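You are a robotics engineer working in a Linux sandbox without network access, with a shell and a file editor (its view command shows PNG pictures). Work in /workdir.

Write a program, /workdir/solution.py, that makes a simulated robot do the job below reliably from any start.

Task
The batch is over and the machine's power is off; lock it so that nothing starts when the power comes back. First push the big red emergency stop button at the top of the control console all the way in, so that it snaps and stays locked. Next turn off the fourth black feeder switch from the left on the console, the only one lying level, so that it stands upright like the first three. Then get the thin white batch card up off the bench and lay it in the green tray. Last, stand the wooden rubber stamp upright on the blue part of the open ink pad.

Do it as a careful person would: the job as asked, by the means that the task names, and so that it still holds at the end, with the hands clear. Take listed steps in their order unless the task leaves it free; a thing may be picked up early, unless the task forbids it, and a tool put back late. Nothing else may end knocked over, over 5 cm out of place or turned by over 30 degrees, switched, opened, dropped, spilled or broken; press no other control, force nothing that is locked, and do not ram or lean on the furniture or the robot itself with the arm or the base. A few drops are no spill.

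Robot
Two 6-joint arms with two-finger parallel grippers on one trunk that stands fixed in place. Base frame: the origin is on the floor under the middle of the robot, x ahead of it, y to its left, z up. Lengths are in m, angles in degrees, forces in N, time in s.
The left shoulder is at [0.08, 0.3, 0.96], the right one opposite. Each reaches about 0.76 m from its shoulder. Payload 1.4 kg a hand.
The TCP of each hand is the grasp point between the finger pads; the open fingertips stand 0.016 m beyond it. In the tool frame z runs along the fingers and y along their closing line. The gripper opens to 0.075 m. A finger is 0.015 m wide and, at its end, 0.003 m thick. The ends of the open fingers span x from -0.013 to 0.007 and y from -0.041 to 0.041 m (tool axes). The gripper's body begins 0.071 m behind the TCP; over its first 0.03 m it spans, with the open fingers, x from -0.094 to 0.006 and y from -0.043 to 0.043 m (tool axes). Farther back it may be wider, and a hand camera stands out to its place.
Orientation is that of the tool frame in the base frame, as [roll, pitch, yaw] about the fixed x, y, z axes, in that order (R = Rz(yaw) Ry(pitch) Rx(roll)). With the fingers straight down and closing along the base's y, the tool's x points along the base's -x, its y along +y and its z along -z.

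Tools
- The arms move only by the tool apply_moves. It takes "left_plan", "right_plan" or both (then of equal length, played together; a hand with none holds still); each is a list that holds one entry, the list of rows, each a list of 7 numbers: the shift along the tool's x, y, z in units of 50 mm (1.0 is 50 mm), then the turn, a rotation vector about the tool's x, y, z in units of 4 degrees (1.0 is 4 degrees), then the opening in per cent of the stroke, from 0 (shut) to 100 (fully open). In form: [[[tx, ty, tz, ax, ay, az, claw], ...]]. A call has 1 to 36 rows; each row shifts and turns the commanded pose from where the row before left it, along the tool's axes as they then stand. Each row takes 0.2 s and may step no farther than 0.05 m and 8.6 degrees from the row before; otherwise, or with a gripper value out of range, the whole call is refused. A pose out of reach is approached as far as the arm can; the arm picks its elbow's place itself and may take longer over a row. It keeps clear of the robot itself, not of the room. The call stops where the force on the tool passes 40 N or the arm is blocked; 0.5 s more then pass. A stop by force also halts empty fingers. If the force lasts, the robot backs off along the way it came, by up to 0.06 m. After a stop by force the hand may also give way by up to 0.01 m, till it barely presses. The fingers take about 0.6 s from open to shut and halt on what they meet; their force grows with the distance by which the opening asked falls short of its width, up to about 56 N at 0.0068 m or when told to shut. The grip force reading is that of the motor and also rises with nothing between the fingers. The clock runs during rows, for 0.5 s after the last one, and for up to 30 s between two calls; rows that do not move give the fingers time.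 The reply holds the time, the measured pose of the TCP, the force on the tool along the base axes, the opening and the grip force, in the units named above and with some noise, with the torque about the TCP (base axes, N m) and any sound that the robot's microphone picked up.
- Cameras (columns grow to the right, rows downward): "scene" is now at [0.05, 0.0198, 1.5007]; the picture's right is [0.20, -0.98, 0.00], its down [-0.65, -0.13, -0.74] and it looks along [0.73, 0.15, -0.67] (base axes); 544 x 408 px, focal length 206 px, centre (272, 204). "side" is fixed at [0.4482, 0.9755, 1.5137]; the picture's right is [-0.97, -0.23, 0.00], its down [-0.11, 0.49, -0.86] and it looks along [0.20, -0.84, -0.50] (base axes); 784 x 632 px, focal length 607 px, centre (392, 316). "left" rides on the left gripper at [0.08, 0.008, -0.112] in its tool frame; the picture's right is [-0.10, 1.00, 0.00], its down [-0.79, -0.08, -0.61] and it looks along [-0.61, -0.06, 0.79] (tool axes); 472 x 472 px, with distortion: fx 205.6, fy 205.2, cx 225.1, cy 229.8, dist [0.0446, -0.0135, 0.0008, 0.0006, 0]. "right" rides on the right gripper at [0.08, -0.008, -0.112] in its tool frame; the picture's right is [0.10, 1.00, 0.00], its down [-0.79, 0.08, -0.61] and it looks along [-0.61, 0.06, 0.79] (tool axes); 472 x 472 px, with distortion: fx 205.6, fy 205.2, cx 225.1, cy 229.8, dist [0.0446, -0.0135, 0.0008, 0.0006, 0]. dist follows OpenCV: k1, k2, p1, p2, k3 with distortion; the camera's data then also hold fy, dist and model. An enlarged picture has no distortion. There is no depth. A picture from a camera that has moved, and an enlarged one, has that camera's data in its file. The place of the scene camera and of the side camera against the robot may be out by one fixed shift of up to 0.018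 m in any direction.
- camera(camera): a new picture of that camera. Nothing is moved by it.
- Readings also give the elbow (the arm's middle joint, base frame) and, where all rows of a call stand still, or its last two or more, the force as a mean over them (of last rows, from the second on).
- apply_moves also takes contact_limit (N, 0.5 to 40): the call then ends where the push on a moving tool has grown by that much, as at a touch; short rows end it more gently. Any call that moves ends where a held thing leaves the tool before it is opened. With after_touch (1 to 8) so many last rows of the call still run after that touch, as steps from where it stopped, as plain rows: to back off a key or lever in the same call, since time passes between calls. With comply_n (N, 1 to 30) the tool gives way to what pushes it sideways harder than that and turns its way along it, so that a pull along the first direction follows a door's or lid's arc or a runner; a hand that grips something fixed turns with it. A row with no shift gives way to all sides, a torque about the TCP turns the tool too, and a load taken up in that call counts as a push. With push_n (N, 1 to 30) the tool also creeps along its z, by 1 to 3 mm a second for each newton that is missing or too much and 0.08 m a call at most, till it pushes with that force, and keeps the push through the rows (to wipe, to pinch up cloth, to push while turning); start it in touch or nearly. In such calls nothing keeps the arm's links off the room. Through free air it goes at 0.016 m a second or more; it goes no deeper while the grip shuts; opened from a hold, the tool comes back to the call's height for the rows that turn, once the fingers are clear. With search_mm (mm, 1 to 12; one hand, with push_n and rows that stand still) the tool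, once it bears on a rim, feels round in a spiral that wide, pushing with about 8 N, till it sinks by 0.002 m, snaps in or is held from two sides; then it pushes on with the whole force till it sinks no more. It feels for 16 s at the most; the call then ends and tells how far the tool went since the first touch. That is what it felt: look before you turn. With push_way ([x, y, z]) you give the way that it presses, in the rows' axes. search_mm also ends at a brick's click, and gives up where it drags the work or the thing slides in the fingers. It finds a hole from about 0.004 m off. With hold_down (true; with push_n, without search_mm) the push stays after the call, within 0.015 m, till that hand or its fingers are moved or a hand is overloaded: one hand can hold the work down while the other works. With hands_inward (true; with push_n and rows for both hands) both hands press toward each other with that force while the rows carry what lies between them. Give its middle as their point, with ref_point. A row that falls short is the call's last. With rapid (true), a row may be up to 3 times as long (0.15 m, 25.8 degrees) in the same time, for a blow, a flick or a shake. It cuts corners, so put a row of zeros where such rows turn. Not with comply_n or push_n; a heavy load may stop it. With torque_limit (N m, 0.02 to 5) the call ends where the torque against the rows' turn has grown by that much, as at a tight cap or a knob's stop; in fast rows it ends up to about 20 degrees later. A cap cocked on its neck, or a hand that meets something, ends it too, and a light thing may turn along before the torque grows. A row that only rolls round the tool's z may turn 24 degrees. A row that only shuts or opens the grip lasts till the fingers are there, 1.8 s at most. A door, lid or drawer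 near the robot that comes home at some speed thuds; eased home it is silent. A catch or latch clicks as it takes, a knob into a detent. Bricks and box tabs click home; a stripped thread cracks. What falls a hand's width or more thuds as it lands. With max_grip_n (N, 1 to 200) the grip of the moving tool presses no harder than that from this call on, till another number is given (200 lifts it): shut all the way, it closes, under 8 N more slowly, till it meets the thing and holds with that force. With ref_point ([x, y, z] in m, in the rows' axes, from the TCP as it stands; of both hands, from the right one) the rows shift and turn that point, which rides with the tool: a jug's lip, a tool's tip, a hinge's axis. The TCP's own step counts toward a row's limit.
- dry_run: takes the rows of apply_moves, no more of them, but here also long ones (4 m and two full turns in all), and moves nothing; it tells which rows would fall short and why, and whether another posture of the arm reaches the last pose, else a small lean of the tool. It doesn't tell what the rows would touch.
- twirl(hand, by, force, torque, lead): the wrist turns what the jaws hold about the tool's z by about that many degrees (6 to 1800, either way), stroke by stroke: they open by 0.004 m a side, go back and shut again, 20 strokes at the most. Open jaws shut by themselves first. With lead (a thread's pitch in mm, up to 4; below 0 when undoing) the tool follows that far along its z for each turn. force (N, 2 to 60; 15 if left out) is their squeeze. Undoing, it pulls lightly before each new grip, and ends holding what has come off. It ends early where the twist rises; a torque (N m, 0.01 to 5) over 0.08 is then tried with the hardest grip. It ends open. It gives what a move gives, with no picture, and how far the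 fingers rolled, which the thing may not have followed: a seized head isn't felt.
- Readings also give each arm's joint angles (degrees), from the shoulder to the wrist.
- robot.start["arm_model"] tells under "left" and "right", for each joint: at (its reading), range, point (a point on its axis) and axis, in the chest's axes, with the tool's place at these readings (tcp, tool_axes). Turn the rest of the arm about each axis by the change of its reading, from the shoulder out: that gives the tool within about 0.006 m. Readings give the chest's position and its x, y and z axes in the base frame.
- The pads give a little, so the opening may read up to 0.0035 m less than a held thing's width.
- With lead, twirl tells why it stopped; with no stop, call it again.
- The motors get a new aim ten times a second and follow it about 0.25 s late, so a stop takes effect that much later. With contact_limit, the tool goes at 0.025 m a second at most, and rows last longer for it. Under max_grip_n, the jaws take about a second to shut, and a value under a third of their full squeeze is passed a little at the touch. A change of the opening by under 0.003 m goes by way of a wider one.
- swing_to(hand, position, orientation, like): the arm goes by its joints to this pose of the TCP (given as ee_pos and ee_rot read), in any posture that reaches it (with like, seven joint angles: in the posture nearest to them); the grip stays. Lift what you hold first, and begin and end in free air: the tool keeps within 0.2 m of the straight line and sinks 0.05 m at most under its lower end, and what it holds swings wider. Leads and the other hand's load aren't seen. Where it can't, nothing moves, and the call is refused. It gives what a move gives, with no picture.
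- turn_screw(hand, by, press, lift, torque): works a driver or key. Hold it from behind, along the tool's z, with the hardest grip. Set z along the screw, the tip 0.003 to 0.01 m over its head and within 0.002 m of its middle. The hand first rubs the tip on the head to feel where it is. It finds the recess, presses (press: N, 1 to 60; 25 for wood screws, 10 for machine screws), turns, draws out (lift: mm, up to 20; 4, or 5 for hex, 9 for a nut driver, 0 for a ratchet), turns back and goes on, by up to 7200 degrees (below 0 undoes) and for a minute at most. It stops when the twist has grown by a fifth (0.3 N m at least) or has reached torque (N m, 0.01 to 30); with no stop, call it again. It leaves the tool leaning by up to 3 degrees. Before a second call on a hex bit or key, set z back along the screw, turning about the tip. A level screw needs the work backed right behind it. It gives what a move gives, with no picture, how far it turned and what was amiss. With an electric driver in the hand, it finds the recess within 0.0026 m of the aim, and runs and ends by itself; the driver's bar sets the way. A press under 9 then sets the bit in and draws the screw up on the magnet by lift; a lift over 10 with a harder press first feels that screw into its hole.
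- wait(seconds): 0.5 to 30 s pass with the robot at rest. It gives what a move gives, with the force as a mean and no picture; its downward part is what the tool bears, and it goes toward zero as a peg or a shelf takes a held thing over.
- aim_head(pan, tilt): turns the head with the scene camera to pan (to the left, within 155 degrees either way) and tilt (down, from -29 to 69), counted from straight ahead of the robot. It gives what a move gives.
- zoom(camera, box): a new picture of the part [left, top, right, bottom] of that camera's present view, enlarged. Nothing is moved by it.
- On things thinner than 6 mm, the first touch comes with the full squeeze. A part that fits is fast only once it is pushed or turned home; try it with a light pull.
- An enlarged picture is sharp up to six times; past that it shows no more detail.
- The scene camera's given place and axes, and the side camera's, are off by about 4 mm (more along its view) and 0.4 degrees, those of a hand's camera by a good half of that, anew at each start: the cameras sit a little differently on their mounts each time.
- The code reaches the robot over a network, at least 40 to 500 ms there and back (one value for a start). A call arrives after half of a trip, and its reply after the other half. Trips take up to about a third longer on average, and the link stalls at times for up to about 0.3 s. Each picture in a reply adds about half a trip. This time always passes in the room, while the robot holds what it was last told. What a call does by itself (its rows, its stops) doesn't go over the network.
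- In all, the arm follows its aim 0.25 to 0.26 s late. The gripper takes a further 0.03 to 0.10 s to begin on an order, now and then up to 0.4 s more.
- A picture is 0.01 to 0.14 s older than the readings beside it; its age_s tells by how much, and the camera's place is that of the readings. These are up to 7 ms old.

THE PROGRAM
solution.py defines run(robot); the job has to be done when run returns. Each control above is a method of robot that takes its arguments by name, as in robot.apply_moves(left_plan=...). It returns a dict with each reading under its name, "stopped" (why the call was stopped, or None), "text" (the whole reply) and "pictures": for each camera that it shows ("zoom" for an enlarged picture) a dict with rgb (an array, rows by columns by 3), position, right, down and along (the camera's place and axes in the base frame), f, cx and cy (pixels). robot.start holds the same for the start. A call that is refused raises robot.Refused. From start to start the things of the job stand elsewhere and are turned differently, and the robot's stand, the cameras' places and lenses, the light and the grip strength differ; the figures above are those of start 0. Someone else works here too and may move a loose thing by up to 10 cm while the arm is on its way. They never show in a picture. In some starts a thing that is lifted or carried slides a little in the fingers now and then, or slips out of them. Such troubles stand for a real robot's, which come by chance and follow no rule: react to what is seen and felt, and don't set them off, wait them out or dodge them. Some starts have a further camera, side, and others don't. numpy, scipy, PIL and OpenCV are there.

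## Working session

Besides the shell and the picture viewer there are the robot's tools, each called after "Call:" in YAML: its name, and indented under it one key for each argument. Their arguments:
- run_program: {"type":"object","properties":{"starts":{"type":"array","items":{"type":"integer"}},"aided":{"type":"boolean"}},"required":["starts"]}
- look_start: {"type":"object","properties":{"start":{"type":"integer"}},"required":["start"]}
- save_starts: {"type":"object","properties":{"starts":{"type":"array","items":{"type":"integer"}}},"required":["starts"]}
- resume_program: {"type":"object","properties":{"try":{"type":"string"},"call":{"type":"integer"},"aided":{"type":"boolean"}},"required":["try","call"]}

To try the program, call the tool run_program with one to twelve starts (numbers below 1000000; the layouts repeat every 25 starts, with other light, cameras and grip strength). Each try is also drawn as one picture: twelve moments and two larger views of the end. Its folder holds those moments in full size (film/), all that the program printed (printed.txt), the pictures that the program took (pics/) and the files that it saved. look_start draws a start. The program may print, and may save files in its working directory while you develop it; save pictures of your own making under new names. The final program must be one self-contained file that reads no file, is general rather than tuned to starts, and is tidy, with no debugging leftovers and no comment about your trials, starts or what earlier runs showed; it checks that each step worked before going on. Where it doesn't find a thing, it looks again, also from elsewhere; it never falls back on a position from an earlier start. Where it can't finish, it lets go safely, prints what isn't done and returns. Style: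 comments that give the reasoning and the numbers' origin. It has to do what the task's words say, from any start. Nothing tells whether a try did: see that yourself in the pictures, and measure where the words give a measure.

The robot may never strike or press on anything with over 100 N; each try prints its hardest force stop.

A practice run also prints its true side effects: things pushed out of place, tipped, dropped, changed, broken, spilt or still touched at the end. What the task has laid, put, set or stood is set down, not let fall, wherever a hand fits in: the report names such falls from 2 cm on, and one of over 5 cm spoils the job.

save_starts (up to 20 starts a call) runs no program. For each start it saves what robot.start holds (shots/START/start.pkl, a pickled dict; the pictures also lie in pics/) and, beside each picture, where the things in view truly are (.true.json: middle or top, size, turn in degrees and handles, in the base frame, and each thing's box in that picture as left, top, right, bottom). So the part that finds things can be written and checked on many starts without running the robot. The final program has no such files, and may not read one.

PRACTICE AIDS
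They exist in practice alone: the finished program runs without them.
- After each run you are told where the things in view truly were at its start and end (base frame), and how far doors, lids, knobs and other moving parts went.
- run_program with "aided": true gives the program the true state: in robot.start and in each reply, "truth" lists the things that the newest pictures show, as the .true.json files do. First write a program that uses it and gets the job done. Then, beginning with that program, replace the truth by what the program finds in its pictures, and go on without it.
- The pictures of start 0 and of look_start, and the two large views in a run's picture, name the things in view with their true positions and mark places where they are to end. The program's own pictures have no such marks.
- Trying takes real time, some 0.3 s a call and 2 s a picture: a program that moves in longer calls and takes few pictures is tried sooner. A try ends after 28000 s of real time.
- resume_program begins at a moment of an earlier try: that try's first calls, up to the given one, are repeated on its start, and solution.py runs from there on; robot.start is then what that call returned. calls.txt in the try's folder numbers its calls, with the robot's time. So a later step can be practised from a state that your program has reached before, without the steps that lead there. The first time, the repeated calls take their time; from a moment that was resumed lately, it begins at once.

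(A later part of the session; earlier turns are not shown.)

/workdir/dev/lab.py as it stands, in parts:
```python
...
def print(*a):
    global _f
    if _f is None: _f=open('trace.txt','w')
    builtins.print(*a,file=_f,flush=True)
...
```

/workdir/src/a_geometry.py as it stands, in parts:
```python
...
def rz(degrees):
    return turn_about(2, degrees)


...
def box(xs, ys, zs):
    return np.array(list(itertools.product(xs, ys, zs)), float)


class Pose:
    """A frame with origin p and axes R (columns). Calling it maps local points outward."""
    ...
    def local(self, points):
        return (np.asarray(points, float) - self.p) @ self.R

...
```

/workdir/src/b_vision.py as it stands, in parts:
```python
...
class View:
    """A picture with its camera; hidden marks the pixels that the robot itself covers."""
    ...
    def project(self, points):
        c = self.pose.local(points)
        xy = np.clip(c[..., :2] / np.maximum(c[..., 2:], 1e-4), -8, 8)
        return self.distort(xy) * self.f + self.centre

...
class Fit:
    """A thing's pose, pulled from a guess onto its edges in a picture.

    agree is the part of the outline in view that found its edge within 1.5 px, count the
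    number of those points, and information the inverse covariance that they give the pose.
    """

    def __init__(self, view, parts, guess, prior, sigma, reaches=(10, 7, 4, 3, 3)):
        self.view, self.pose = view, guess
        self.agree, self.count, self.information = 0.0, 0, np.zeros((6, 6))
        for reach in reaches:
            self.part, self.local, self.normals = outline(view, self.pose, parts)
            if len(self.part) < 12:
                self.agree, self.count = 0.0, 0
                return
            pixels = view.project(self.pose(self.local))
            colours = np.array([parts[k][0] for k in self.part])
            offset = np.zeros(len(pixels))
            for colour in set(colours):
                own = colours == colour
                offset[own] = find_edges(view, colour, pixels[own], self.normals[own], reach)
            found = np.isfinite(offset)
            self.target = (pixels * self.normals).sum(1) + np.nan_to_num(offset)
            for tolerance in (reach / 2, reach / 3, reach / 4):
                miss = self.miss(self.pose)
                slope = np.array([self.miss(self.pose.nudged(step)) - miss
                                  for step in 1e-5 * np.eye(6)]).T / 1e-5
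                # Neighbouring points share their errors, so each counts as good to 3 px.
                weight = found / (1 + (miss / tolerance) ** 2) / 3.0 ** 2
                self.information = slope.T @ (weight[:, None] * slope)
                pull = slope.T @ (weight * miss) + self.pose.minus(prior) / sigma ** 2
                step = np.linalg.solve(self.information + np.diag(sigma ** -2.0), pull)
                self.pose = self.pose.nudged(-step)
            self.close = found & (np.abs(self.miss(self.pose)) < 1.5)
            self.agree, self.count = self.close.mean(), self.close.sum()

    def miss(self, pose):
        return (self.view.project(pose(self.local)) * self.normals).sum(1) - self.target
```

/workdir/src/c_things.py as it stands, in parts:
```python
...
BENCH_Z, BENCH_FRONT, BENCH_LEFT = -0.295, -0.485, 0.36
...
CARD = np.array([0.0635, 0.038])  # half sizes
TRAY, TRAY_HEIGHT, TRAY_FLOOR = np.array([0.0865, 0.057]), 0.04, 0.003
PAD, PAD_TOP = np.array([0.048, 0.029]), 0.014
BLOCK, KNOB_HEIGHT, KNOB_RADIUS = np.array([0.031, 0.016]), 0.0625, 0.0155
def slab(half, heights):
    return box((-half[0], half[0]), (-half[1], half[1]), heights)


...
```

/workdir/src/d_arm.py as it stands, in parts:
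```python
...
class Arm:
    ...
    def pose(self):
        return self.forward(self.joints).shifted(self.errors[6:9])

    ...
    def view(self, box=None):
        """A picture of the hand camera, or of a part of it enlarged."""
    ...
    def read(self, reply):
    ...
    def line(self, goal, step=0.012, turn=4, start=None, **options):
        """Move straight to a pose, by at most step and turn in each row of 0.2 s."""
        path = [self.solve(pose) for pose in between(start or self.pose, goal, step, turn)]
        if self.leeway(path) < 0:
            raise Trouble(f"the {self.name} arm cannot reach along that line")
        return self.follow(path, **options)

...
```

```bash
cd /workdir && cat src/e_room.py src/f_console.py dev/debug.py dev/x1.py dev/build.sh
```

```text
# ---------------------------------------------------------------------------- the room

# What is fixed, as boxes (x, y, z ranges) in the console's frame.
FIXTURES = [
    ((BENCH_FRONT, 0.6), (-2.0, BENCH_LEFT), (BENCH_Z - 0.04, BENCH_Z)),  # bench top
    ((-0.5, 0.6), (-2.0, BENCH_LEFT), (-1.2, -0.363)),  # drawers with their handles
    ((-0.025, 0.3), (-0.085, 0.34), (BENCH_Z, 0.07)),  # console with its knobs
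    ((-0.045, 0), (-0.021, 0.021), (-0.021, 0.021)),  # emergency stop
    ((-0.085, 0.3), (-0.55, -0.115), (BENCH_Z, -0.215)),  # feet of the press and the tester
    ((-0.04, 0.3), (-0.55, -0.115), (BENCH_Z, 0.02)),  # their columns
    ((-0.235, 0.3), (-2.0, -0.57), (BENCH_Z, -0.27)),  # scale
    ((-0.24, 0.3), (-2.0, -0.78), (BENCH_Z, -0.23)),  # bins
]
# Boxes round the loose things, in their own frames. The pad's lid lies open toward its y.
BULK = {
    "stamp": [((-0.031, 0.031), (-0.016, 0.016), (0, 0.02)),
              ((-0.015, 0.015), (-0.015, 0.015), (0, 0.078))],
    "tray": [((-0.0865, 0.0865), (-0.063, 0.063), (0, TRAY_HEIGHT))],
    "pad": [((-0.055, 0.055), (-0.036, 0.108), (0, 0.016))],
    "card": [],
}
BALL = np.array([d / np.linalg.norm(d) for d in box(*[(-1, 0, 1)] * 3) if d.any()])


def distances(points, boxes):
    """Least distance of each point from boxes given as (frame, ranges); below 0 inside."""
    least = np.full(points.shape[:-1], np.inf)
    for frame, ranges in boxes:
        ranges = np.array(ranges)
        out = np.abs(frame.local(points) - ranges.mean(1)) - np.ptp(ranges, axis=1) / 2
        distance = np.linalg.norm(np.maximum(out, 0), axis=-1) + np.minimum(out.max(-1), 0)
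        least = np.minimum(least, distance)
    return least


class Room:
    """Where things are, in the head camera's world, and how the arms get round them."""

    def __init__(self, robot):
        self.robot = robot
        self.arms = [Arm(robot, "left"), Arm(robot, "right")]
        self.levelling = np.eye(3)  # corrects the head camera's tilt on its mount
        self.console = None
        self.things = {}
        self.pressed, self.switch_turn = 0.0, 90.0

    @property
    def bench(self):
        return self.console.p[2] + BENCH_Z

    # ---- looking with the head

    def head_view(self, box=None):
        view = View(picture(self.robot, "scene", box))
        view.pose = Pose(view.pose.p, view.pose.R @ self.levelling)
        for arm in self.arms:
            centres, radii = arm.balls(arm.joints, arm.width, np.zeros((0, 4)))
            for centre, radius in zip(centres[0], radii):
                view.hide(centre + BALL * (1.15 * radius + 0.003))
        return view

    def aim_head(self, point):
        pan, tilt = self.facing(point)
        self.robot.aim_head(pan=float(pan), tilt=float(np.clip(tilt, 20, 65)))

    def facing(self, point):
        to_point = point - self.robot.start["pictures"]["scene"]["position"]
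        return heading(to_point), -heading([np.hypot(*to_point[:2]), to_point[2]])

    @staticmethod
    def frame(view, points):
        """The box of a picture that holds the points, enlarged by five times at the most."""
        pixels = view.project(points)
        size = np.array([view.width, view.height])
        part = np.clip((np.ptp(pixels, axis=0) / size).max(), 0.2, 0.98) * size
        corner = np.clip((pixels.min(0) + pixels.max(0) - part) / 2, 0, size - part)
        return [*corner, *(corner + part)]

    def find_console(self):
        panel = box((-0.04, 0), (-0.07, 0.35), (-0.29, 0.06))
        for pan in (None, 0, 45, -45, 90, -90):
            if pan is not None:
                self.robot.aim_head(pan=pan, tilt=35)
            view = self.head_view()
            score, guess = best_by_marks(view, consoles_anywhere(view), 5)
            if score < 5:
                continue
            # The middle of the free bench: from there the camera takes in the whole job.
            self.aim_head(guess([-0.22, -0.03, BENCH_Z]))
            near = self.head_view(self.frame(self.head_view(), guess(panel)))
            _, start = best_by_marks(near, consoles_near(near, guess), 12)
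            fit = Fit(near, console_parts(0, 90), start, guess, spread(0.1, (0.5, 0.5, 20)),
                      (14, 10, 7, 4, 3, 3))
            if fit.agree > 0.6 and fit.count > 150:
                # The console stands upright, so any lean that it shows is the camera's.
                upright = Rotation.align_vectors([UP], [fit.pose.R[:, 2]])[0].as_matrix()
                self.levelling = near.pose.R.T @ upright @ near.pose.R
                self.console = Pose(near.pose.p + upright @ (fit.pose.p - near.pose.p),
                                    upright @ fit.pose.R)
                return
        raise Trouble("the console was not found")

    def on_bench(self, places):
        """Whether loose things can be there: in front of the machines and short of the bins."""
        x, y, _ = np.moveaxis(self.console.local(places), -1, 0)
        return (x > BENCH_FRONT - 0.01) & (x < -0.03) & (y > -0.65) & (y < BENCH_LEFT)

    def stances(self, kind, place):
        turns = np.arange(0, 360, 6) if kind == "card" else np.arange(0, 180, 10)
        return [Pose([*place[:2], self.bench], rz(turn)) for turn in turns]

    def surround(self, kind, pose, margin):
        points = pose(np.vstack([points for _, points, _ in PARTS[kind]]))
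        return (points[:, None] + margin * BALL).reshape(-1, 3)

    def match(self, view, kind, place, radius, sigma):
        """The thing's fit in a picture within radius of a place, or None."""
        score, guess = search(view, kind, self.stances(kind, place), radius, self.on_bench)
        if score < 0.25:
            return None
        fit = Fit(view, PARTS[kind], guess, guess, sigma)
        return fit if fit.agree > 0.5 and fit.count > 20 else None

    def note(self, kind, pose, view):
        """Remember a thing's place, standing level on the bench."""
        pose = Pose([*pose.p[:2], self.bench], rz(pose.yaw))
        if kind == "pad":
            # The blue part looks the same both ways round; the dark lid tells which it is.
            lid = box((-0.03, 0, 0.03), (0.05, 0.07, 0.09), [0.005])
            sides = [view.project(pose(lid * [1, side, 1])) for side in (1, -1)]
            dark = [np.where(view.shows(pixels), sample(view.share("dark"), pixels[None])[0], 0.3)
                    for pixels in sides]
            if dark[1].mean() > dark[0].mean():
                pose = pose * Pose([0, 0, 0], rz(180))
        self.things[kind] = pose
        return pose

    def spot(self, kind, view):
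        """Find a thing in a picture of the head camera, and measure it in an enlarged one."""
        barred = []

        def allowed(places):
            far = [np.linalg.norm(places - p, axis=-1) > 0.05 for p in barred]
            return np.all([self.on_bench(places)] + far, axis=0)

        for _ in range(3):
            middle = self.console([-0.26, -0.14, BENCH_Z])
            score, guess = search(view, kind, self.stances(kind, middle), 0.55, allowed)
            if score < 0.2:
                break
            near = self.head_view(self.frame(view, self.surround(kind, guess, 0.06)))
            fit = self.match(near, kind, guess.p, 0.05, spread((0.03, 0.03, 0.001), (0.2, 0.2, 30)))
            if fit:
                return self.note(kind, fit.pose, near)
            barred.append(guess.p)
        return None

    # ---- looking with a hand

    def sight_console(self, arm):
        """Calibrate the arm on the console; gives the picture, or None if it is not in it."""
        view = arm.view()
        _, start = best_by_marks(view, consoles_near(view, self.console), 12)
        fit = Fit(view, console_parts(self.pressed, self.switch_turn), start or self.console,
                  self.console, spread(0.03, 4))
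        if fit.agree < 0.65 or fit.count < 50:
            return None
        arm.learn(fit, self.console, spread(0.0005, 0.2))
        return view

    def sight(self, arm, kind):
        """Measure a thing from the hand, calibrating the arm; None if it is not in view."""
        before = self.things[kind]
        sigma = spread((0.03, 0.03, 0.012), (3, 3, 30))
        wide = arm.view()
        _, guess = search(wide, kind, self.stances(kind, before.p), 0.13, self.on_bench)
        if guess is None:
            return None
        near = arm.view(self.frame(wide, self.surround(kind, guess, 0.025)))
        fit = self.match(near, kind, guess.p, 0.03, sigma)
        if fit is None:
            return None
        # The bench gives its height and level. If it has not been moved, the head camera's
        # measure also gives its place.
        turned = wrap(fit.pose.yaw - before.yaw, 180)
        if np.linalg.norm((fit.pose.p - before.p)[:2]) < 0.02 and abs(turned) < 8:
            truly = Pose(before.p, rz(fit.pose.yaw - turned))
            sigma = spread((0.004, 0.004, 0.001), (0.3, 0.3, 1.5))
        else:
            truly = Pose([*fit.pose.p[:2], self.bench], rz(fit.pose.yaw))
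            sigma = spread((0.3, 0.3, 0.001), (0.3, 0.3, 60))
        return self.note(kind, arm.learn(fit, truly, sigma), near)

    # ---- keeping clear

    def obstacles(self, skip=()):
        boxes = [(self.console, ranges) for ranges in FIXTURES]
        return boxes + [(pose, ranges) for kind, pose in self.things.items()
                        if kind not in skip for ranges in BULK[kind]]

    def clearance(self, arm, q, width=None, load=None, skip=(), touching=False, also=()):
        """For each posture, the least gap to the room and the rest of the robot.

        With touching, the fingers' last 45 mm are left out.
        """
        centres, radii = arm.balls(q, arm.opening if width is None else width,
                                   arm.load if load is None else load)
        if touching:
            centres, radii = centres[:, 4:], radii[4:]
        gaps = distances(centres, self.obstacles(skip) + list(also)) - radii
        other = self.arms[arm is self.arms[0]]
        places, sizes = other.balls(other.joints, other.width, other.load)
        feet = [a.base - UP * down for a in (other, arm) for down in (0, 0.05, 0.1)]
        places, sizes = np.vstack([places[0], feet]), np.append(sizes, [0.055] * 6)
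        apart = np.linalg.norm(centres[:, :, None] - places, axis=-1) - sizes - radii[:, None]
        apart[:, -5:, -3:] = np.inf  # the upper arm and forearm start at their own foot
        return np.minimum(gaps, apart.min(2)).min(1)

    def rate(self, arm, poses, **options):
        """How well an arm takes all these poses: up to 2, and below 0 if it cannot."""
        q = np.array([arm.solve(pose) for pose in poses])
        leeway = arm.leeway(q)
        if leeway < 3:
            return -10.0
        gap = self.clearance(arm, q, **options).min()
        return min(leeway / 15, 1) + min(gap / 0.025, 1) if gap > 0.003 else -10.0

    def route(self, arm, goal, margin):
        """Postures through which the arm gets clear to the goal: a lazily checked road map."""
        start = arm.joints
        ends = np.array([start, goal])
        end_gaps, end_places = self.clearance(arm, ends), arm.chain(ends)[4]

        def clear(q):
            # The ends may be close to things; away from them the full margin is asked for.
            away = np.linalg.norm(arm.chain(q)[4][:, None] - end_places, axis=-1)
            needed = np.minimum(margin, (end_gaps - 0.003 + 0.2 * away).min(1))
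            return self.clearance(arm, q) >= needed

        nodes = []
        for end in ends:
            pose = arm.forward(end)
            nodes += [arm.backward(pose.shifted(up * UP - back * pose.R[:, 2]))
                      for up in (0, 0.05, 0.1, 0.16) for back in (0, 0.05, 0.1) if up or back]
            nodes += [[end[0], -15, 100, bend, *end[4:]] for bend in (0, 45)]
        chance = np.random.default_rng(0)
        nodes += list(start + chance.random((120, 1)) * (goal - start)
                      + chance.normal(0, 22, (120, 6)) - [0, 15, 10, 0, 0, 0])
        nodes = np.array([q for q in nodes if arm.leeway(q) > 4])
        nodes = np.vstack([ends, nodes[clear(nodes)]])
        cost = 10 + np.linalg.norm((nodes[:, None] - nodes) * [1, 1, 1, 0.6, 0.6, 0.4], axis=-1)
        checked = set()
        for _ in range(1500):
            length, previous = dijkstra(cost, indices=0, return_predecessors=True)
            if not np.isfinite(length[1]):
                break
            way = [1]
            while way[0] != 0:
                way.insert(0, previous[way[0]])
            for i, j in set(zip(way, way[1:])) - checked:
                count = int(np.abs(nodes[i] - nodes[j]).max() / 2) + 2
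                if clear(np.linspace(nodes[i], nodes[j], count)).all():
                    checked.add((i, j))
                else:
                    cost[i, j] = cost[j, i] = np.inf
                    break
            else:
                return list(nodes[way[1:]])
        raise Trouble(f"no clear way for the {arm.name} arm")

    def travel(self, arm, goal, speed=1.0):
        """Take the arm to a pose or posture. The margin covers an arm not yet calibrated."""
        arm.renew_aim()
        q = arm.solve(goal) if isinstance(goal, Pose) else goal
        if arm.leeway(q) < 0:
            raise Trouble(f"the {arm.name} arm cannot reach there")
        for margin in (0.05, 0.03, 0.015):
            try:
                corners = self.route(arm, q, margin)
                break
            except Trouble:
                if margin == 0.015:
                    raise
        arm.sweep(corners, speed)

    def park(self, arm):
        if np.abs(arm.joints - PARKED).max() > 10:
            self.travel(arm, PARKED)

    def take(self, arm, goal, opening):
        """Bring one arm to a pose, with the other one out of the way."""
        self.park(self.arms[arm is self.arms[0]])
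        arm.opening = opening
        self.travel(arm, goal)

    def fold_arms(self):
        """Before the room is known: up from the bench's edge, in to the shoulder, then aside."""
        for arm in self.arms:
            rise = max(0, 1.02 - arm.pose.p[2])
            arm.send(between(arm.aim, arm.aim.shifted(rise * UP), 0.03, 5))
            arm.renew_aim()
            arm.sweep([np.append(arm.joints[0], PARKED[1:]), PARKED])


# ---------------------------------------------------------------------------- the console's steps

def fingertips_at(point, axes):
    return Pose(point, axes) * Pose(-FINGERTIP)


def best_of(options, what):
    """The option with the best rating, which is its first entry."""
    rating, *choice = max(options, key=lambda option: option[0], default=(-10, None))
    if rating < -5:
        raise Trouble(f"no clear way to {what}")
    return choice


def face_console(room, arm, goal, gaps, opening):
    """Close in on a pose at the panel in stages, calibrating the arm at each."""
    inward = room.console.R[:, 0]
    room.take(arm, goal.shifted(-gaps[0] * inward), opening)
    for gap in gaps:
        arm.settle(goal.shifted(-gap * inward), 0.004)
        view = room.sight_console(arm)
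        if view is None:
            raise Trouble(f"the {arm.name} hand's camera does not make out the console")
    arm.settle(goal.shifted(-gaps[-1] * inward))
    return view


def likeliest(view, pose, values, parts_of):
    """The value for which the parts' outline lies best on the picture's edges, and how well."""
    scores = []
    for value in values:
        parts = parts_of(value)
        _, local, normals = outline(view, pose, parts)
        if len(local) < 8:
            return None, 0.0
        off = find_edges(view, parts[0][0], view.project(pose(local)), normals, 8)
        scores.append(np.nan_to_num(np.exp(-0.5 * (off / 1.5) ** 2)).mean())
    return values[int(np.argmax(scores))], max(scores)


def read_console(room, arm):
    """Measure the stop's travel and the switch's turn in an enlarged picture of the head."""
    panel = box((-0.04, 0), (-0.05, 0.33), (-0.27, 0.05))
    view = room.head_view(room.frame(room.head_view(), room.console(panel)))
    return view


def push_stop(room):
    console = room.console
    inward = console.R[:, 0]
    options = []
    for arm, yaw, pitch, roll in itertools.product(room.arms, (0, 12, -12, 24, -24), (0, 10, -10),
                                                   (0, -45, -90)):
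        goal = fingertips_at(console([CAP_FACE, 0, 0]),
                             console.R @ rz(yaw) @ ry(90 + pitch) @ rz(roll))
        poses = [goal.shifted(d * inward) for d in (-0.09, -0.025, 0.02)]
        rating = room.rate(arm, poses, width=0, touching=True)
        options.append((rating - (abs(yaw) + abs(pitch)) / 40 - abs(roll + 45) / 300, arm, goal))
    arm, goal = best_of(options, "the emergency stop")
    face_console(room, arm, goal, (0.09, 0.025), 0.0)
    arm.line(goal.shifted(0.03 * inward), step=0.003, free=False, contact_limit=30)
    arm.line(goal.shifted(-0.07 * inward))
    room.pressed = CAP_TRAVEL
    room.sight_console(arm)


def turn_switch(room):
    console = room.console
    inward = console.R[:, 0]
    hub = Pose(console([-0.009, *FEEDERS[3]]), console.R)

    def hold(turn, lean):
        """The hand on the bar at that turn, leaning about its closing line."""
        return hub * Pose([0, 0, 0], rx(turn) @ ry(90 + lean)) * Pose([0, 0, -FINGERTIP[2]]) * Pose([0.003, 0, 0])

    options = []
    for arm, lean in itertools.product(room.arms, (0, 8, 16, 24, -8)):
        poses = [hold(turn, lean) for turn in (90, 68, 45, 22, -8)]
        poses += [poses[0].shifted(-0.07 * inward), poses[-1].shifted(-0.04 * inward)]
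        options.append((room.rate(arm, poses, width=0.03, touching=True) - abs(lean) / 40, arm, lean))
    arm, lean = best_of(options, "the feeder switch")
    goal = hold(90, lean)
    face_console(room, arm, goal, (0.07, 0.035), 0.032)
    arm.line(goal, step=0.005)
    arm.settle(goal)
    arm.view()
    arm.grip(0, max_grip_n=30)
    arm.view()
    for a in range(90,-8,-14):
        arm.follow([arm.solve(hold(turn, lean)) for turn in np.arange(a-3.5, a-14.1, -3.5)], free=False)
    arm.grip(0.032)
    arm.line(arm.pose.shifted(-0.05 * inward))
    room.switch_turn = 0
    room.sight_console(arm)




# ======== development only: tracing ========
import pickle as _pickle, time as _time
np.set_printoptions(precision=4, suppress=True, linewidth=200)
_trace = open('trace.txt', 'w')
_views = []
def T(*a): print(*a, file=_trace, flush=True)
def _wrap_read():
    old = Arm.send
    def send(self, aims, **o):
        import sys
        f = sys._getframe(1); names = []
        while f and len(names) < 4:
            if f.f_code.co_name not in ('send', 'follow', 'run', '<module>'): names.append(f.f_code.co_name)
            f = f.f_back
        r = old(self, aims, **o)
        extra = [l[:170] for l in self.reply['text'].split('\n') if not l.startswith(('t:', 'left_', 'right_', 'chest', 'head', 'left joints allow', 'right joints allow', 'truth'))]
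        T('%6.1f' % self.reply['t'], self.name[0], '<'.join(names[:3]), len(aims), 'p', self.pose.p, 'lag', ((aims[-1].p - self.reading.p) * 1000).round(0), 'F', self.force.round(0), 'tq', self.reply[self.name + '_torque'], 'w', self.width, self.reply[self.name + '_finger_force'], o or '', extra or '')
        return r
    Arm.send = send
    oldl = Arm.learn
    def learn(self, fit, truly, sigma):
        before = self.pose; r = oldl(self, fit, truly, sigma); d = self.pose.minus(before); e = r.minus(truly)
        T('   learn agree %.2f n %d' % (fit.agree, fit.count), 'tool moved', (d[:3] * 1000).round(1), np.degrees(d[3:]).round(1), 'left', (e[:3] * 1000).round(1), np.degrees(e[3:]).round(1), 'err', self.errors[:6].round(1), (self.errors[6:] * 1000).round(0))
        return r
    Arm.learn = learn
    oldn = Room.note
    def note(self, kind, pose, *a, **k):
        r = oldn(self, kind, pose, *a, **k); c = self.console.inverse() * r
        T('   note', kind, r.p, round(r.yaw), 'console frame', c.p[:2], round(c.yaw)); return r
    Room.note = note
    olds = search
    def s2(view, kind, *a):
        r = olds(view, kind, *a); T('   search', kind, 'f %d' % view.f[0], 'score %.2f' % r[0], r[1] and r[1].p, r[1] and round(r[1].yaw)); return r
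    globals()['search'] = s2
    oldf = Fit.__init__
    def finit(self, view, parts, *a, **k):
        oldf(self, view, parts, *a, **k)
        T('   fit #%d' % len(_views), parts[0][0], 'agree %.2f n %d' % (self.agree, self.count))
        im = view.rgb.copy(); im[view.hidden] = im[view.hidden] // 2 + np.array([0, 0, 60], np.uint8)
        if len(self.part) >= 12:
            for u, c in zip(view.project(self.pose(self.local)), self.close): cv2.circle(im, tuple(int(x) for x in np.round(u)), 1, (255, 0, 255) if c else (255, 255, 0), -1)
        cv2.imwrite('fit%02d.jpg' % len(_views), im[..., ::-1]); _views.append(0)
    Fit.__init__ = finit
    oldb = best_of
    def b2(options, what):
        options = list(options); good = sorted([o for o in options if o[0] > -5], key=lambda o: -o[0])
        T('   choose', what, len(good), 'of', len(options), [round(good[0][0], 2)] + [x.name if isinstance(x, Arm) else x for x in good[0][1:] if not isinstance(x, (Pose, list))] if good else '')
        return oldb(options, what)
    globals()['best_of'] = b2
    oldt = Trouble.__init__
    def tinit(self, *a): T('!! Trouble', *a); oldt(self, *a)
    Trouble.__init__ = tinit
_wrap_read()
def run(robot):
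    room=Room(robot);room.fold_arms();room.find_console();T(room.console.p,room.console.yaw)
    v=room.head_view()
    for k in PARTS: room.spot(k,v)
    push_stop(room);turn_switch(room)
    for a in room.arms: room.park(a)
    read_console(room,None)
#!/bin/bash
# build.sh [final | extra files...]
cd /workdir
if [ "$1" = final ]; then cat src/*.py > solution.py; else cat src/*.py dev/debug.py "$@" > solution.py; fi
python3 -m py_compile solution.py
```

```bash
cd /workdir && cat dev/data.py dev/mont.py; ls runs/009_start1 runs/009_start1/pics; cut -c1-260 runs/009_start1/trace.txt; cat runs/009_start1/printed.txt | head -30; nproc
```

```text
import sys,pickle,glob;sys.path.insert(0,'/workdir/dev')
from vis import *
np.set_printoptions(precision=4,suppress=True,linewidth=170)
def logs(pats=('005','006')):
    for p in pats:
        for f in sorted(glob.glob(f'/workdir/runs/{p}_*/log.pkl')):
            yield int(f.split('start')[1].split('/')[0].split('_')[0]),pickle.load(open(f,'rb'))
import json
def true(s):
    T={}
    for f in glob.glob(f'/workdir/shots/{s%25}/pics/*.true.json'):
        for t in json.load(open(f))['things']:
            T[t['name']+('_top' if 'top' in t else '')]=t
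    e=T['emergency stop'];n=np.array(e['axis']);n=n/np.linalg.norm(n)
    o={'console':Pose(np.array(e['centre'])+0.03*n,rz(np.degrees(np.arctan2(n[1],n[0]))))}
    for k,name in (('card','index card'),('tray','passed tray'),('stamp','rubber stamp'),('pad','ink pad_top')):
        t=T[name];c=t.get('centre',t.get('top'));o[k]=Pose([c[0],c[1],0.88],rz(t['yaw']))
    return o
def rect(v,pose,ax,ay,x0,x1,y0,y1,res,off=(0,0,0)):
    X,Y=np.meshgrid(np.arange(x0,x1,res*np.sign(x1-x0)),np.arange(y0,y1,res*np.sign(y1-y0)))
    P=np.zeros(X.shape+(3,))+off;P[...,ax]=X;P[...,ay]=Y
    uv=v.project(pose(P)).astype(np.float32)
    return cv2.remap(v.rgb,uv[...,0],uv[...,1],cv2.INTER_CUBIC)
def save(im,f='/workdir/pics/m.png'): cv2.imwrite(f,im[...,::-1])
def grid(ims,cols):
    h=max(i.shape[0] for i in ims);w=max(i.shape[1] for i in ims)
    W=np.zeros((h*((len(ims)+cols-1)//cols),w*cols,3),np.uint8)
    for k,i in enumerate(ims): W[k//cols*h:k//cols*h+i.shape[0],k%cols*w:k%cols*w+i.shape[1]]=i
    return W
import sys
from PIL import Image, ImageDraw
def mont(files,out,cols=3,size=None):
    ims=[Image.open(f).convert('RGB') for f in files]
    if size: ims=[m.resize((size,int(m.height*size/m.width)),Image.LANCZOS) for m in ims]
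    w=max(m.width for m in ims);h=max(m.height for m in ims)
    cols=min(cols,len(ims))
    W=Image.new('RGB',(w*cols,h*((len(ims)+cols-1)//cols)))
    for i,(m,f) in enumerate(zip(ims,files)):
        ImageDraw.Draw(m).text((3,3),f.replace('runs/','').replace('pics/','')[-40:],fill=(255,0,255))
        W.paste(m,(i%cols*w,i//cols*h))
    W.save(out)
if __name__=='__main__':
    mont(sys.argv[3:],'/workdir/pics/m.png',int(sys.argv[1]),int(sys.argv[2]))
runs/009_start1:
calls.txt
film
film.png
fit00.jpg
fit01.jpg
fit02.jpg
fit03.jpg
fit04.jpg
fit05.jpg
fit06.jpg
fit07.jpg
fit08.jpg
fit09.jpg
fit10.jpg
fit11.jpg
fit12.jpg
pics
printed.txt
solution.py
trace.txt

runs/009_start1/pics:
000_left.json
000_left.png
000_right.json
000_right.png
000_scene.json
000_scene.png
000_side.json
000_side.png
009_scene.json
009_scene.png
011_scene.json
011_scene.png
012_zoom.json
012_zoom.png
013_scene.json
013_scene.png
014_zoom.json
014_zoom.png
015_zoom.json
015_zoom.png
016_zoom.json
016_zoom.png
017_zoom.json
017_zoom.png
018_zoom.json
018_zoom.png
019_zoom.json
019_zoom.png
023_left.json
023_left.png
025_left.json
025_left.png
034_left.json
034_left.png
038_left.json
038_left.png
040_left.json
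040_left.png
042_left.json
042_left.png
045_left.json
045_left.png
057_left.json
057_left.png
061_scene.json
061_scene.png
062_zoom.json
062_zoom.png
   0.8 l fold_arms<_run_code<_run_module_as_main 1 p [0.2383 0.4635 1.0347] lag [0. 0. 0.] F [-1. -0. -0.] tq [0.0, -0.02, 0.02] w 0.0749 0.0  
   5.6 l sweep<fold_arms<_run_code 17 p [0.0412 0.5375 1.0348] lag [-3. -2.  0.] F [ 2.  1. -0.] tq [0.06, 0.01, -0.04] w 0.0749 0.1  
   7.2 r fold_arms<_run_code<_run_module_as_main 5 p [ 0.2375 -0.4631  1.0175] lag [ 0. -1.  2.] F [-1.  1. -4.] tq [-0.06, -0.08, 0.01] w 0.0749 0.0  
  12.1 r sweep<fold_arms<_run_code 17 p [ 0.0413 -0.5373  1.0332] lag [-2.  2.  2.] F [-1.  1. -1.] tq [-0.04, -0.01, 0.05] w 0.0749 0.0  
   fit #0 red agree 0.94 n 309
[0.765  0.2232 1.1794] 0.07783566949584515
   search card f 242 score 0.83 [0.3452 0.1909 0.8844] 120
   search card f 1210 score 0.74 [0.3452 0.1909 0.8844] 120
   fit #1 pale agree 0.81 n 140
   note card [0.3461 0.1905 0.8844] 121 console frame [-0.419  -0.0322] 121
   search tray f 242 score 0.85 [0.5412 0.1029 0.8844] 0
   search tray f 1046 score 0.86 [0.5412 0.1029 0.8844] 0
   fit #2 green agree 0.90 n 60
   note tray [0.5432 0.1006 0.8844] -5 console frame [-0.222  -0.1223] -5
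   search pad f 242 score 0.59 [0.5652 0.4459 0.8844] 10
   search pad f 1206 score 0.78 [0.5652 0.4369 0.8844] 10
   fit #3 blue agree 0.28 n 22
   search pad f 242 score 0.22 [0.6162 0.4489 0.8844] 0
   search pad f 1206 score 0.71 [0.5682 0.4369 0.8844] 10
   fit #4 blue agree 0.26 n 21
   search pad f 242 score 0.20 [0.5172 0.4309 0.8844] 40
   search pad f 1221 score 0.78 [0.5652 0.4369 0.8844] 10
   fit #5 blue agree 0.26 n 21
   search stamp f 242 score 0.51 [0.4692 0.2589 0.8844] 120
   search stamp f 1210 score 0.85 [0.4712 0.2509 0.8844] 120
   fit #6 wood agree 0.87 n 89
   note stamp [0.4717 0.2521 0.8844] 121 console frame [-0.2933  0.0292] 121
   choose the emergency stop 36 of 90 [np.float64(1.52), 'left']
  25.7 l sweep<travel<take 35 p [0.6196 0.227  1.1698] lag [ 2. -4.  2.] F [-7.  1. -2.] tq [0.02, 0.04, 0.0] w 0.0 45.6  
  26.5 l line<settle<face_console 1 p [0.6172 0.2195 1.1762] lag [-4. -4.  9.] F [ 8. -0.  3.] tq [0.0, 0.13, -0.06] w 0.0 45.3  
   fit #7 red agree 0.94 n 263
   learn agree 0.94 n 263 tool moved [  6.    5.7 -16.1] [-3.1  3.4 -1.4] left [-0.2 -0.1 -0.1] [ 0.  -0.2  0.1] err [-0.9  1.1  0.1  2.2 -2.3  3.5] [ 4.  6.  2. -0.  0.  0.]
  28.7 l line<settle<face_console 6 p [0.6817 0.2212 1.1799] lag [ 2. -3. -3.] F [-8.  2. -4.] tq [-0.05, -0.1, -0.05] w 0.0 45.3  
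   fit #8 red agree 0.97 n 234
   learn agree 0.97 n 234 tool moved [ 0.2 -0.1  3.3] [-0.   0.  -0.1] left [-0.4 -0.  -0.1] [ 0.  -0.3 -0. ] err [-0.9  0.7  0.   2.7 -2.4  3.5] [ 6.  6.  3. -0.  0.  0.]
  29.9 l line<settle<face_console 1 p [0.6816 0.22   1.1821] lag [  2.  -4. -12.] F [ 1. -0.  3.] tq [-0.02, 0.05, 0.02] w 0.0 45.5  
  30.7 l line<settle<face_console 1 p [0.6818 0.222  1.1746] lag [ 3. -1. -9.] F [ 1. -0.  2.] tq [0.05, 0.1, 0.02] w 0.0 45.6  
  31.7 l line<settle<face_console 1 p [0.6824 0.2196 1.1764] lag [ 2. -3. -2.] F [-1.  2.  1.] tq [0.02, 0.09, -0.07] w 0.0 46.0  
  32.5 l line<settle<face_console 1 p [0.6819 0.219  1.1782] lag [-3.  2.  5.] F [ 9. -1.  3.] tq [0.06, 0.09, 0.03] w 0.0 45.4  
  37.1 l line<push_stop<_run_code 19 p [0.7153 0.2198 1.1713] lag [23.  3.  1.] F [2. 0. 1.] tq [0.01, 0.1, -0.01] w 0.0 45.3 {'contact_limit': 30} ['heard: click', "stopped in row 18 (left hand): the force on the tool changed by as much as was asked; the comm
  39.1 l line<push_stop<_run_code 7 p [0.6387 0.2221 1.1782] lag [-4. -2.  3.] F [ 8. -0.  1.] tq [-0.02, 0.08, -0.05] w 0.0 45.3  
   fit #9 red agree 0.95 n 264
   learn agree 0.95 n 264 tool moved [ 0.2 -0.  -1.8] [ 0.   0.3 -0.1] left [ 0. -0. -0.] [ 0.  -0.1  0.1] err [-0.9  0.7  0.1  2.8 -2.5  3.5] [ 6.  6.  3. -0.  0.  0.]
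   choose the feeder switch 5 of 10 [np.float64(1.69), 'left', 0]
  45.6 l sweep<travel<take 23 p [0.6701 0.323  1.0196] lag [-0.  2. -8.] F [ 1. -0. -1.] tq [-0.08, -0.02, 0.01] w 0.0318 0.1  
   fit #10 red agree 0.94 n 181
   learn agree 0.94 n 181 tool moved [ 6.4 -1.5  0.9] [-0.2  0.2 -0.3] left [-0.1  0.  -0.1] [-0.  -0.1  0.1] err [-0.8  0.4 -1.4  4.9 -2.7  3.8] [ 8.  6. -2.  0.  1.  1.]
  47.2 l line<settle<face_console 3 p [0.7038 0.3231 1.0196] lag [ 3.  2. -5.] F [-7. -0.  2.] tq [-0.04, -0.11, 0.03] w 0.0318 0.0  
   fit #11 red agree 0.91 n 188
   learn agree 0.91 n 188 tool moved [ 0.2 -0.7  0.5] [ 0.   0.1 -0.1] left [-0.2  0.1 -0.1] [-0.  -0.1  0.1] err [-0.8  0.2 -1.2  5.  -2.8  3.8] [ 9.  6. -2.  0.  1.  1.]
  49.7 l line<turn_switch<_run_code 8 p [0.7404 0.3229 1.0206] lag [ 2.  2. -7.] F [-6. -0.  2.] tq [-0.03, -0.04, -0.01] w 0.0318 0.1  
  52.3 l grip<turn_switch<_run_code 3 p [0.7407 0.3238 1.0193] lag [ 2.  1. -6.] F [-5.  1.  2.] tq [-0.06, -0.23, -0.01] w 0.0091 41.3 {'max_grip_n': 30} 
  53.9 l turn_switch<_run_code<_run_module_as_main 4 p [0.7407 0.3236 1.0192] lag [-1.  3.  7.] F [-0.  0. -1.] tq [0.16, 0.07, -0.08] w 0.0091 40.7  
  55.3 l turn_switch<_run_code<_run_module_as_main 4 p [0.7409 0.3235 1.0189] lag [-1.  2.  7.] F [ 6. -1. -3.] tq [0.11, 0.12, -0.1] w 0.0091 40.8  
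  56.7 l turn_switch<_run_code<_run_module_as_main 4 p [0.7406 0.3227 1.0183] lag [-0.  2.  7.] F [ 4. -1. -2.] tq [0.09, 0.06, 0.33] w 0.0091 40.3  
  58.1 l turn_switch<_run_code<_run_module_as_main 4 p [0.7407 0.3219 1.0172] lag [-1.  2.  7.] F [ 2. -0. -2.] tq [-0.01, 0.22, -0.04] w 0.0091 40.8  
  59.5 l turn_switch<_run_code<_run_module_as_main 4 p [0.7405 0.3212 1.0168] lag [-0.  2.  7.] F [-0. -0. -4.] tq [0.03, -0.47, -0.02] w 0.0091 40.8  
  60.9 l turn_switch<_run_code<_run_module_as_main 4 p [0.7407 0.3201 1.017 ] lag [-1.  2.  7.] F [-2.  0. -3.] tq [0.05, -0.57, -0.09] w 0.0091 40.5  ['heard: click']
  62.8 l turn_switch<_run_code<_run_module_as_main 4 p [0.7405 0.3198 1.0166] lag [-0.  2.  7.] F [-1. -2. -2.] tq [1.11, -0.42, 0.3] w 0.0095 32.0  
  64.2 l grip<turn_switch<_run_code 3 p [0.7404 0.3183 1.0163] lag [-0.  4.  8.] F [ 0. -1. -1.] tq [0.07, -0.08, 0.03] w 0.0315 0.0  
  65.9 l line<turn_switch<_run_code 5 p [0.6906 0.3182 1.0117] lag [-2.  2.  8.] F [ 7. -0. -1.] tq [0.07, 0.1, 0.02] w 0.0315 0.1  
   fit #12 red agree 0.88 n 220
   learn agree 0.88 n 220 tool moved [-1.  -1.5 -0.9] [-0.2  0.2 -0. ] left [-0.1  0.  -0.1] [ 0.  -0.1 -0.1] err [-0.7 -0.1 -0.9  5.2 -2.7  3.9] [ 9.  6. -2.  0.  1.  1.]
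  75.3 l sweep<travel<park 39 p [0.0487 0.5436 1.0348] lag [-2. -3. -2.] F [1. 4. 2.] tq [0.05, -0.08, 0.01] w 0.0315 0.1  
2
```

View /workdir/runs/009_start1/fit03.jpg

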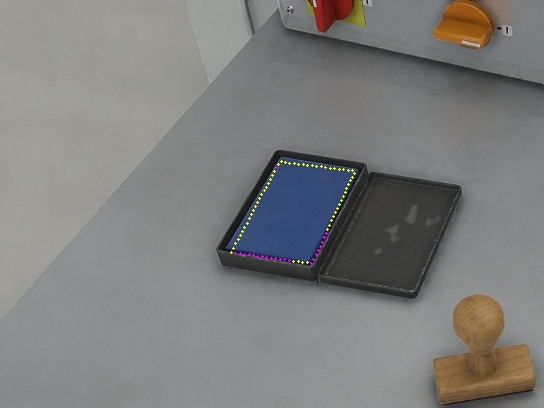

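View /workdir/start0/pics/000_side.png

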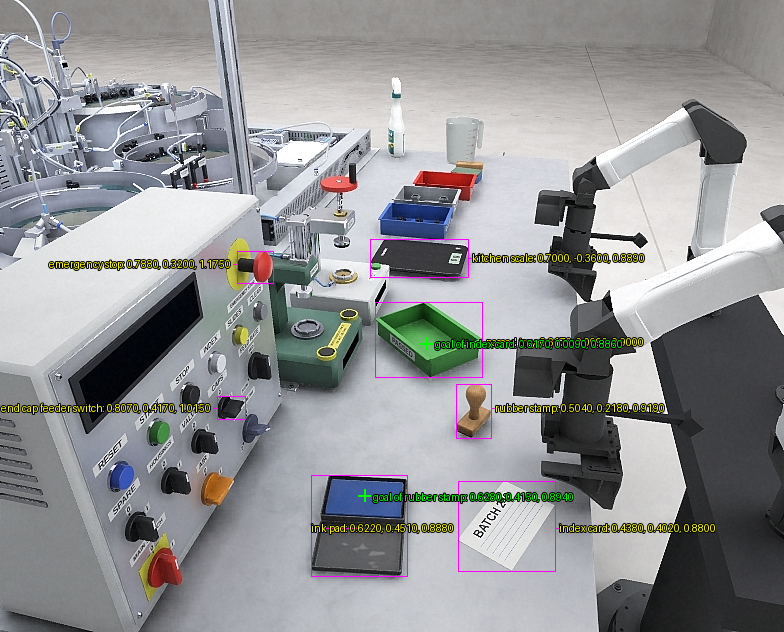

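```bash
cd /workdir && python3 - <<'E'
import json
for t in json.load(open('shots/1/pics/000_scene.true.json'))['things']: print({k:v for k,v in t.items() if k!='box'})
E
cat > dev/env.py <<'E'
import sys,glob,json,pickle,os
src=''.join(open(f).read() for f in sorted(glob.glob('/workdir/src/*.py')))
exec(compile(src,'src','exec'))
np.set_printoptions(precision=4,suppress=True,linewidth=170)
from PIL import Image
def load(path):
    d=json.load(open(path.replace('.png','.json')));d['rgb']=np.array(Image.open(path).convert('RGB'));return d
def true(s):
    T={}
    for f in glob.glob(f'/workdir/shots/{s%25}/pics/*.true.json'):
        for t in json.load(open(f))['things']:
            T[t['name']+('_top' if 'top' in t else '')]=t
    e=T['emergency stop'];n=np.array(e['axis']);n=n/np.linalg.norm(n)
    o={'console':Pose(np.array(e['centre'])+0.03*n,rz(np.degrees(np.arctan2(n[1],n[0]))))}
    for k,name in (('card','index card'),('tray','passed tray'),('stamp','rubber stamp'),('pad','ink pad_top')):
        t=T[name];c=t.get('centre',t.get('top'));o[k]=Pose([c[0],c[1],0.88],rz(t['yaw']))
    return o
def rect(v,pose,x0,x1,y0,y1,res,z=0):
    X,Y=np.meshgrid(np.arange(x0,x1,res*np.sign(x1-x0)),np.arange(y0,y1,res*np.sign(y1-y0)))
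    P=np.stack([X,Y,np.full(X.shape,z)],-1)
    uv=v.project(pose(P)).astype(np.float32)
    return cv2.remap(v.rgb,uv[...,0],uv[...,1],cv2.INTER_CUBIC)
def save(im,f='/workdir/pics/m.png'): cv2.imwrite(f,im[...,::-1])
def grid(ims,cols):
    h=max(i.shape[0] for i in ims);w=max(i.shape[1] for i in ims)
    W=np.zeros((h*((len(ims)+cols-1)//cols),w*cols,3),np.uint8)
    for k,i in enumerate(ims): W[k//cols*h:k//cols*h+i.shape[0],k%cols*w:k%cols*w+i.shape[1]]=i
    return W
def logs(pats=('005','006')):
    for p in pats:
        for f in sorted(glob.glob(f'/workdir/runs/{p}_*/log.pkl')):
            yield int(f.split('start')[1].split('/')[0].split('_')[0]),pickle.load(open(f,'rb'))
E
cat runs/009_start1/pics/016_zoom.json; cat dev/ba.py | head -40
```

```text
{'name': 'emergency stop', 'centre': [0.738, 0.22, 1.175], 'handles': [[0.731, 0.22, 1.175]], 'moves': 'slides', 'axis': [1.0, 0.0, 0.0], 'now': 0.0, 'shut_open': [0.0, 0.008]}
{'name': 'end cap feeder switch', 'centre': [0.757, 0.317, 1.015], 'handles': [[0.75, 0.317, 1.015]], 'moves': 'turns', 'axis': [1.0, 0.0, 0.0], 'pivot': [0.768, 0.317, 1.015], 'now': 90.0, 'shut_open': [0.0, 90.0]}
{'name': 'index card', 'centre': [0.349, 0.188, 0.88], 'size': [0.127, 0.076, 0.001], 'yaw': 121.0, 'tilt': 0, 'foot_top_z': [0.88, 0.881]}
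{'name': 'passed tray', 'centre': [0.545, 0.098, 0.9], 'size': [0.173, 0.126, 0.04], 'yaw': -5.0, 'tilt': 0, 'foot_top_z': [0.88, 0.92]}
{'name': 'rubber stamp', 'centre': [0.476, 0.25, 0.919], 'size': [0.062, 0.032, 0.078], 'yaw': 121.0, 'tilt': 0, 'foot_top_z': [0.88, 0.958], 'handles': [[0.476, 0.25, 0.941]]}
{'name': 'ink pad', 'top': [0.569, 0.435, 0.894], 'size': [0.096, 0.058], 'yaw': -174.0}
{'name': 'kitchen scale tare button', 'centre': [0.564, -0.515, 0.899], 'handles': [[0.564, -0.515, 0.901]], 'moves': 'slides', 'axis': [0.0, 0.0, -1.0], 'now': -0.0, 'shut_open': [0.0, 0.002]}
{'name': 'ink pad', 'centre': [0.573, 0.399, 0.888], 'size': [0.11, 0.144, 0.016], 'yaw': -174.0, 'tilt': 0, 'foot_top_z': [0.88, 0.896]}
{'name': 'kitchen scale', 'centre': [0.65, -0.46, 0.889], 'size': [0.17, 0.22, 0.018], 'yaw': -90.0, 'tilt': 0, 'foot_top_z': [0.88, 0.898]}
{"position": [0.0387, 0.0299, 1.488], "right": [0.3325, -0.9431, 0.0], "down": [-0.7185, -0.2533, -0.6478], "along": [0.6109, 0.2154, -0.7618], "f": 1206.4, "cx": 588.0, "cy": 343.3, "age_s": 0.017}from data import *
def bundle(items,D,make,free,iters=3,rounds=2,doubt=np.array([.03,.03,.03,5,5,5]),fitter=None):
    """items: [view,pose,prior(,doubt)]"""
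    D=dict(D)
    for rnd in range(rounds):
        obs=[]
        for it in items:
            v,pose,prior=it[:3];db=it[3] if len(it)>3 else doubt
            pose,q,_=fit(v,pose,make(D),prior,db,(5,3,3));it[1]=pose
            obs.append(fit.last)
        cols=sorted({p[0] for p in make(D)})
        for c in cols: D.setdefault('b_'+c,0.0)
        keys=list(free)+['b_'+c for c in cols]
        def res(v,pose,parts,D,o):
            w,_,n,t,_=o;r=np.zeros(len(w))
            for k in set(w):
                m=w==k;r[m]=(v.project(pose(parts[k][1]))@n[m].T).max(0)-t[m]+D['b_'+parts[k][0]]*1000
            return r
        for i in range(iters):
            H=np.eye(len(keys))/0.005**2;g=np.zeros(len(keys));keep=[];tot=[]
            parts=make(D);alt=[]
            for k in keys:
                D2=dict(D);D2[k]+=1e-5;alt.append((make(D2),D2))
            for it,o in zip(items,obs):
                v,pose,prior=it[:3];db=it[3] if len(it)>3 else doubt
                sg=np.r_[db[:3],np.radians(db[3:])]
                r=res(v,pose,parts,D,o);tot.append(r)
                Jp=np.array([(res(v,nudged(pose,1e-5*e),parts,D,o)-r)/1e-5 for e in np.eye(6)]).T
                Jd=np.array([(res(v,pose,p2,D2,o)-r)/1e-5 for p2,D2 in alt]).T
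                w=1/(1+(r/0.7)**2)
                A=Jp.T@(w[:,None]*Jp)+np.diag(sg**-2);B=Jp.T@(w[:,None]*Jd);a=Jp.T@(w*r)+difference(pose,prior)/sg**2
                H+=Jd.T@(w[:,None]*Jd)-B.T@np.linalg.solve(A,B);g+=Jd.T@(w*r)-B.T@np.linalg.solve(A,a);keep.append((A,B,a))
            d=-np.linalg.solve(H,g)
            for k,x in zip(keys,d): D[k]+=x
            for it,(A,B,a) in zip(items,keep): it[1]=nudged(it[1],-np.linalg.solve(A,a+B@d))
        print('rms',np.concatenate(tot).std().round(3),len(np.concatenate(tot)))
    print({k:round(float(D[k]),5) for k in keys})
    return D
```

```bash
cd /workdir && python3 - <<'E'
exec(open('dev/env.py').read())
v=View(load('runs/009_start1/pics/016_zoom.png'))
t=true(1)['pad']; 
ims=[]
p=Pose([0.5655,0.437,0.8844],t.R)
for z in (0.014,):
    im=rect(v,p,-0.07,0.07,0.05,-0.05,0.0002,z).copy()
    for x in np.arange(-0.06,0.061,0.01): cv2.line(im,(int((x+0.07)/0.0002),0),(int((x+0.07)/0.0002),500),(255,255,0),1)
    for y in np.arange(-0.04,0.041,0.01): cv2.line(im,(0,int((0.05-y)/0.0002)),(700,int((0.05-y)/0.0002)),(255,255,0),1)
    ims.append(im)
save(grid(ims,1))
s=rect(v,p,-0.07,0.07,0.05,-0.05,0.0002,0.014).astype(int)
b=(s[...,2]-s[...,:2].max(2))>20
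print(np.nonzero(b[250])[0][[0,-1]]*0.0002-0.07, 0.05-np.nonzero(b[:,350])[0][[0,-1]]*0.0002)
E
```

```text
[-0.0446  0.0546] [ 0.033  -0.0288]
```

View /workdir/pics/m.png

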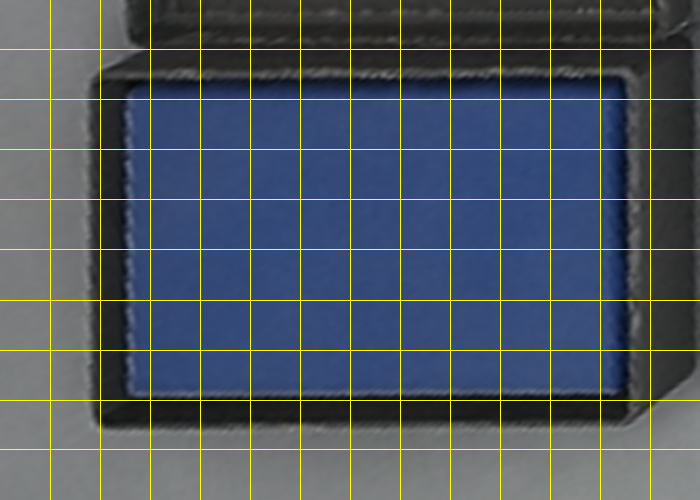

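```bash
cd /workdir && sed -i 's/PAD, PAD_TOP = np.array(\[0.048, 0.029\]), 0.014/PAD, PAD_TOP = np.array([0.05, 0.031]), 0.014/' src/c_things.py && python3 - <<'E'
import re
s=open('src/b_vision.py').read()
s=s.replace("""    agree is the part of the outline in view that found its edge within 1.5 px, count the
    number of those points, and information the inverse covariance that they give the pose.""","""    agree is the part of the outline in view that found its edge within 1.5 px or 1.2 mm, count
    the number of those points, and information the inverse covariance that they give the pose.""")
s=s.replace("""            self.close = found & (np.abs(self.miss(self.pose)) < 1.5)""","""            scale = view.f[0] / np.linalg.norm(self.pose.p - view.pose.p)
            self.close = found & (np.abs(self.miss(self.pose)) < max(1.5, 0.0012 * scale))""")
open('src/b_vision.py','w').write(s)
exec(open('dev/env.py').read())
ims=[]
S=330
for s in range(25):
    t=true(s);c=t['console'];im=np.full((240,330,3),255,np.uint8)
    def px(P):
        L=c.local(P);return np.round(np.stack([(0.45-L[...,1])*S,(-0.0-L[...,0])*S*0.999-20],-1)).astype(np.int32)+[0,0]
    def poly(P,col): cv2.fillConvexPoly(im,cv2.convexHull(px(P)),col)
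    poly(c(box((BENCH_FRONT,0),(-1,BENCH_LEFT),[0])),(215,215,215))
    poly(t['tray'](slab(TRAY,[0])),(0,160,0));poly(t['pad'](box((-.055,.055),(-.036,.108),[0])),(40,40,40));poly(t['pad'](slab(PAD,[0])),(0,0,255))
    poly(t['stamp'](slab(BLOCK,[0])),(200,120,0));poly(t['card'](slab(CARD,[0])),(255,120,120))
    for y in (0.3,-0.3): cv2.circle(im,tuple(int(v) for v in px(np.array([0.06,y,0]))),10,(0,0,0) if y>0 else (150,150,150),-1)
    cv2.putText(im,str(s),(2,14),0,0.5,(255,0,0),1);cv2.rectangle(im,(0,0),(329,239),(0,0,0));ims.append(im)
save(grid(ims,5))
E
```

```text
(no output)
```

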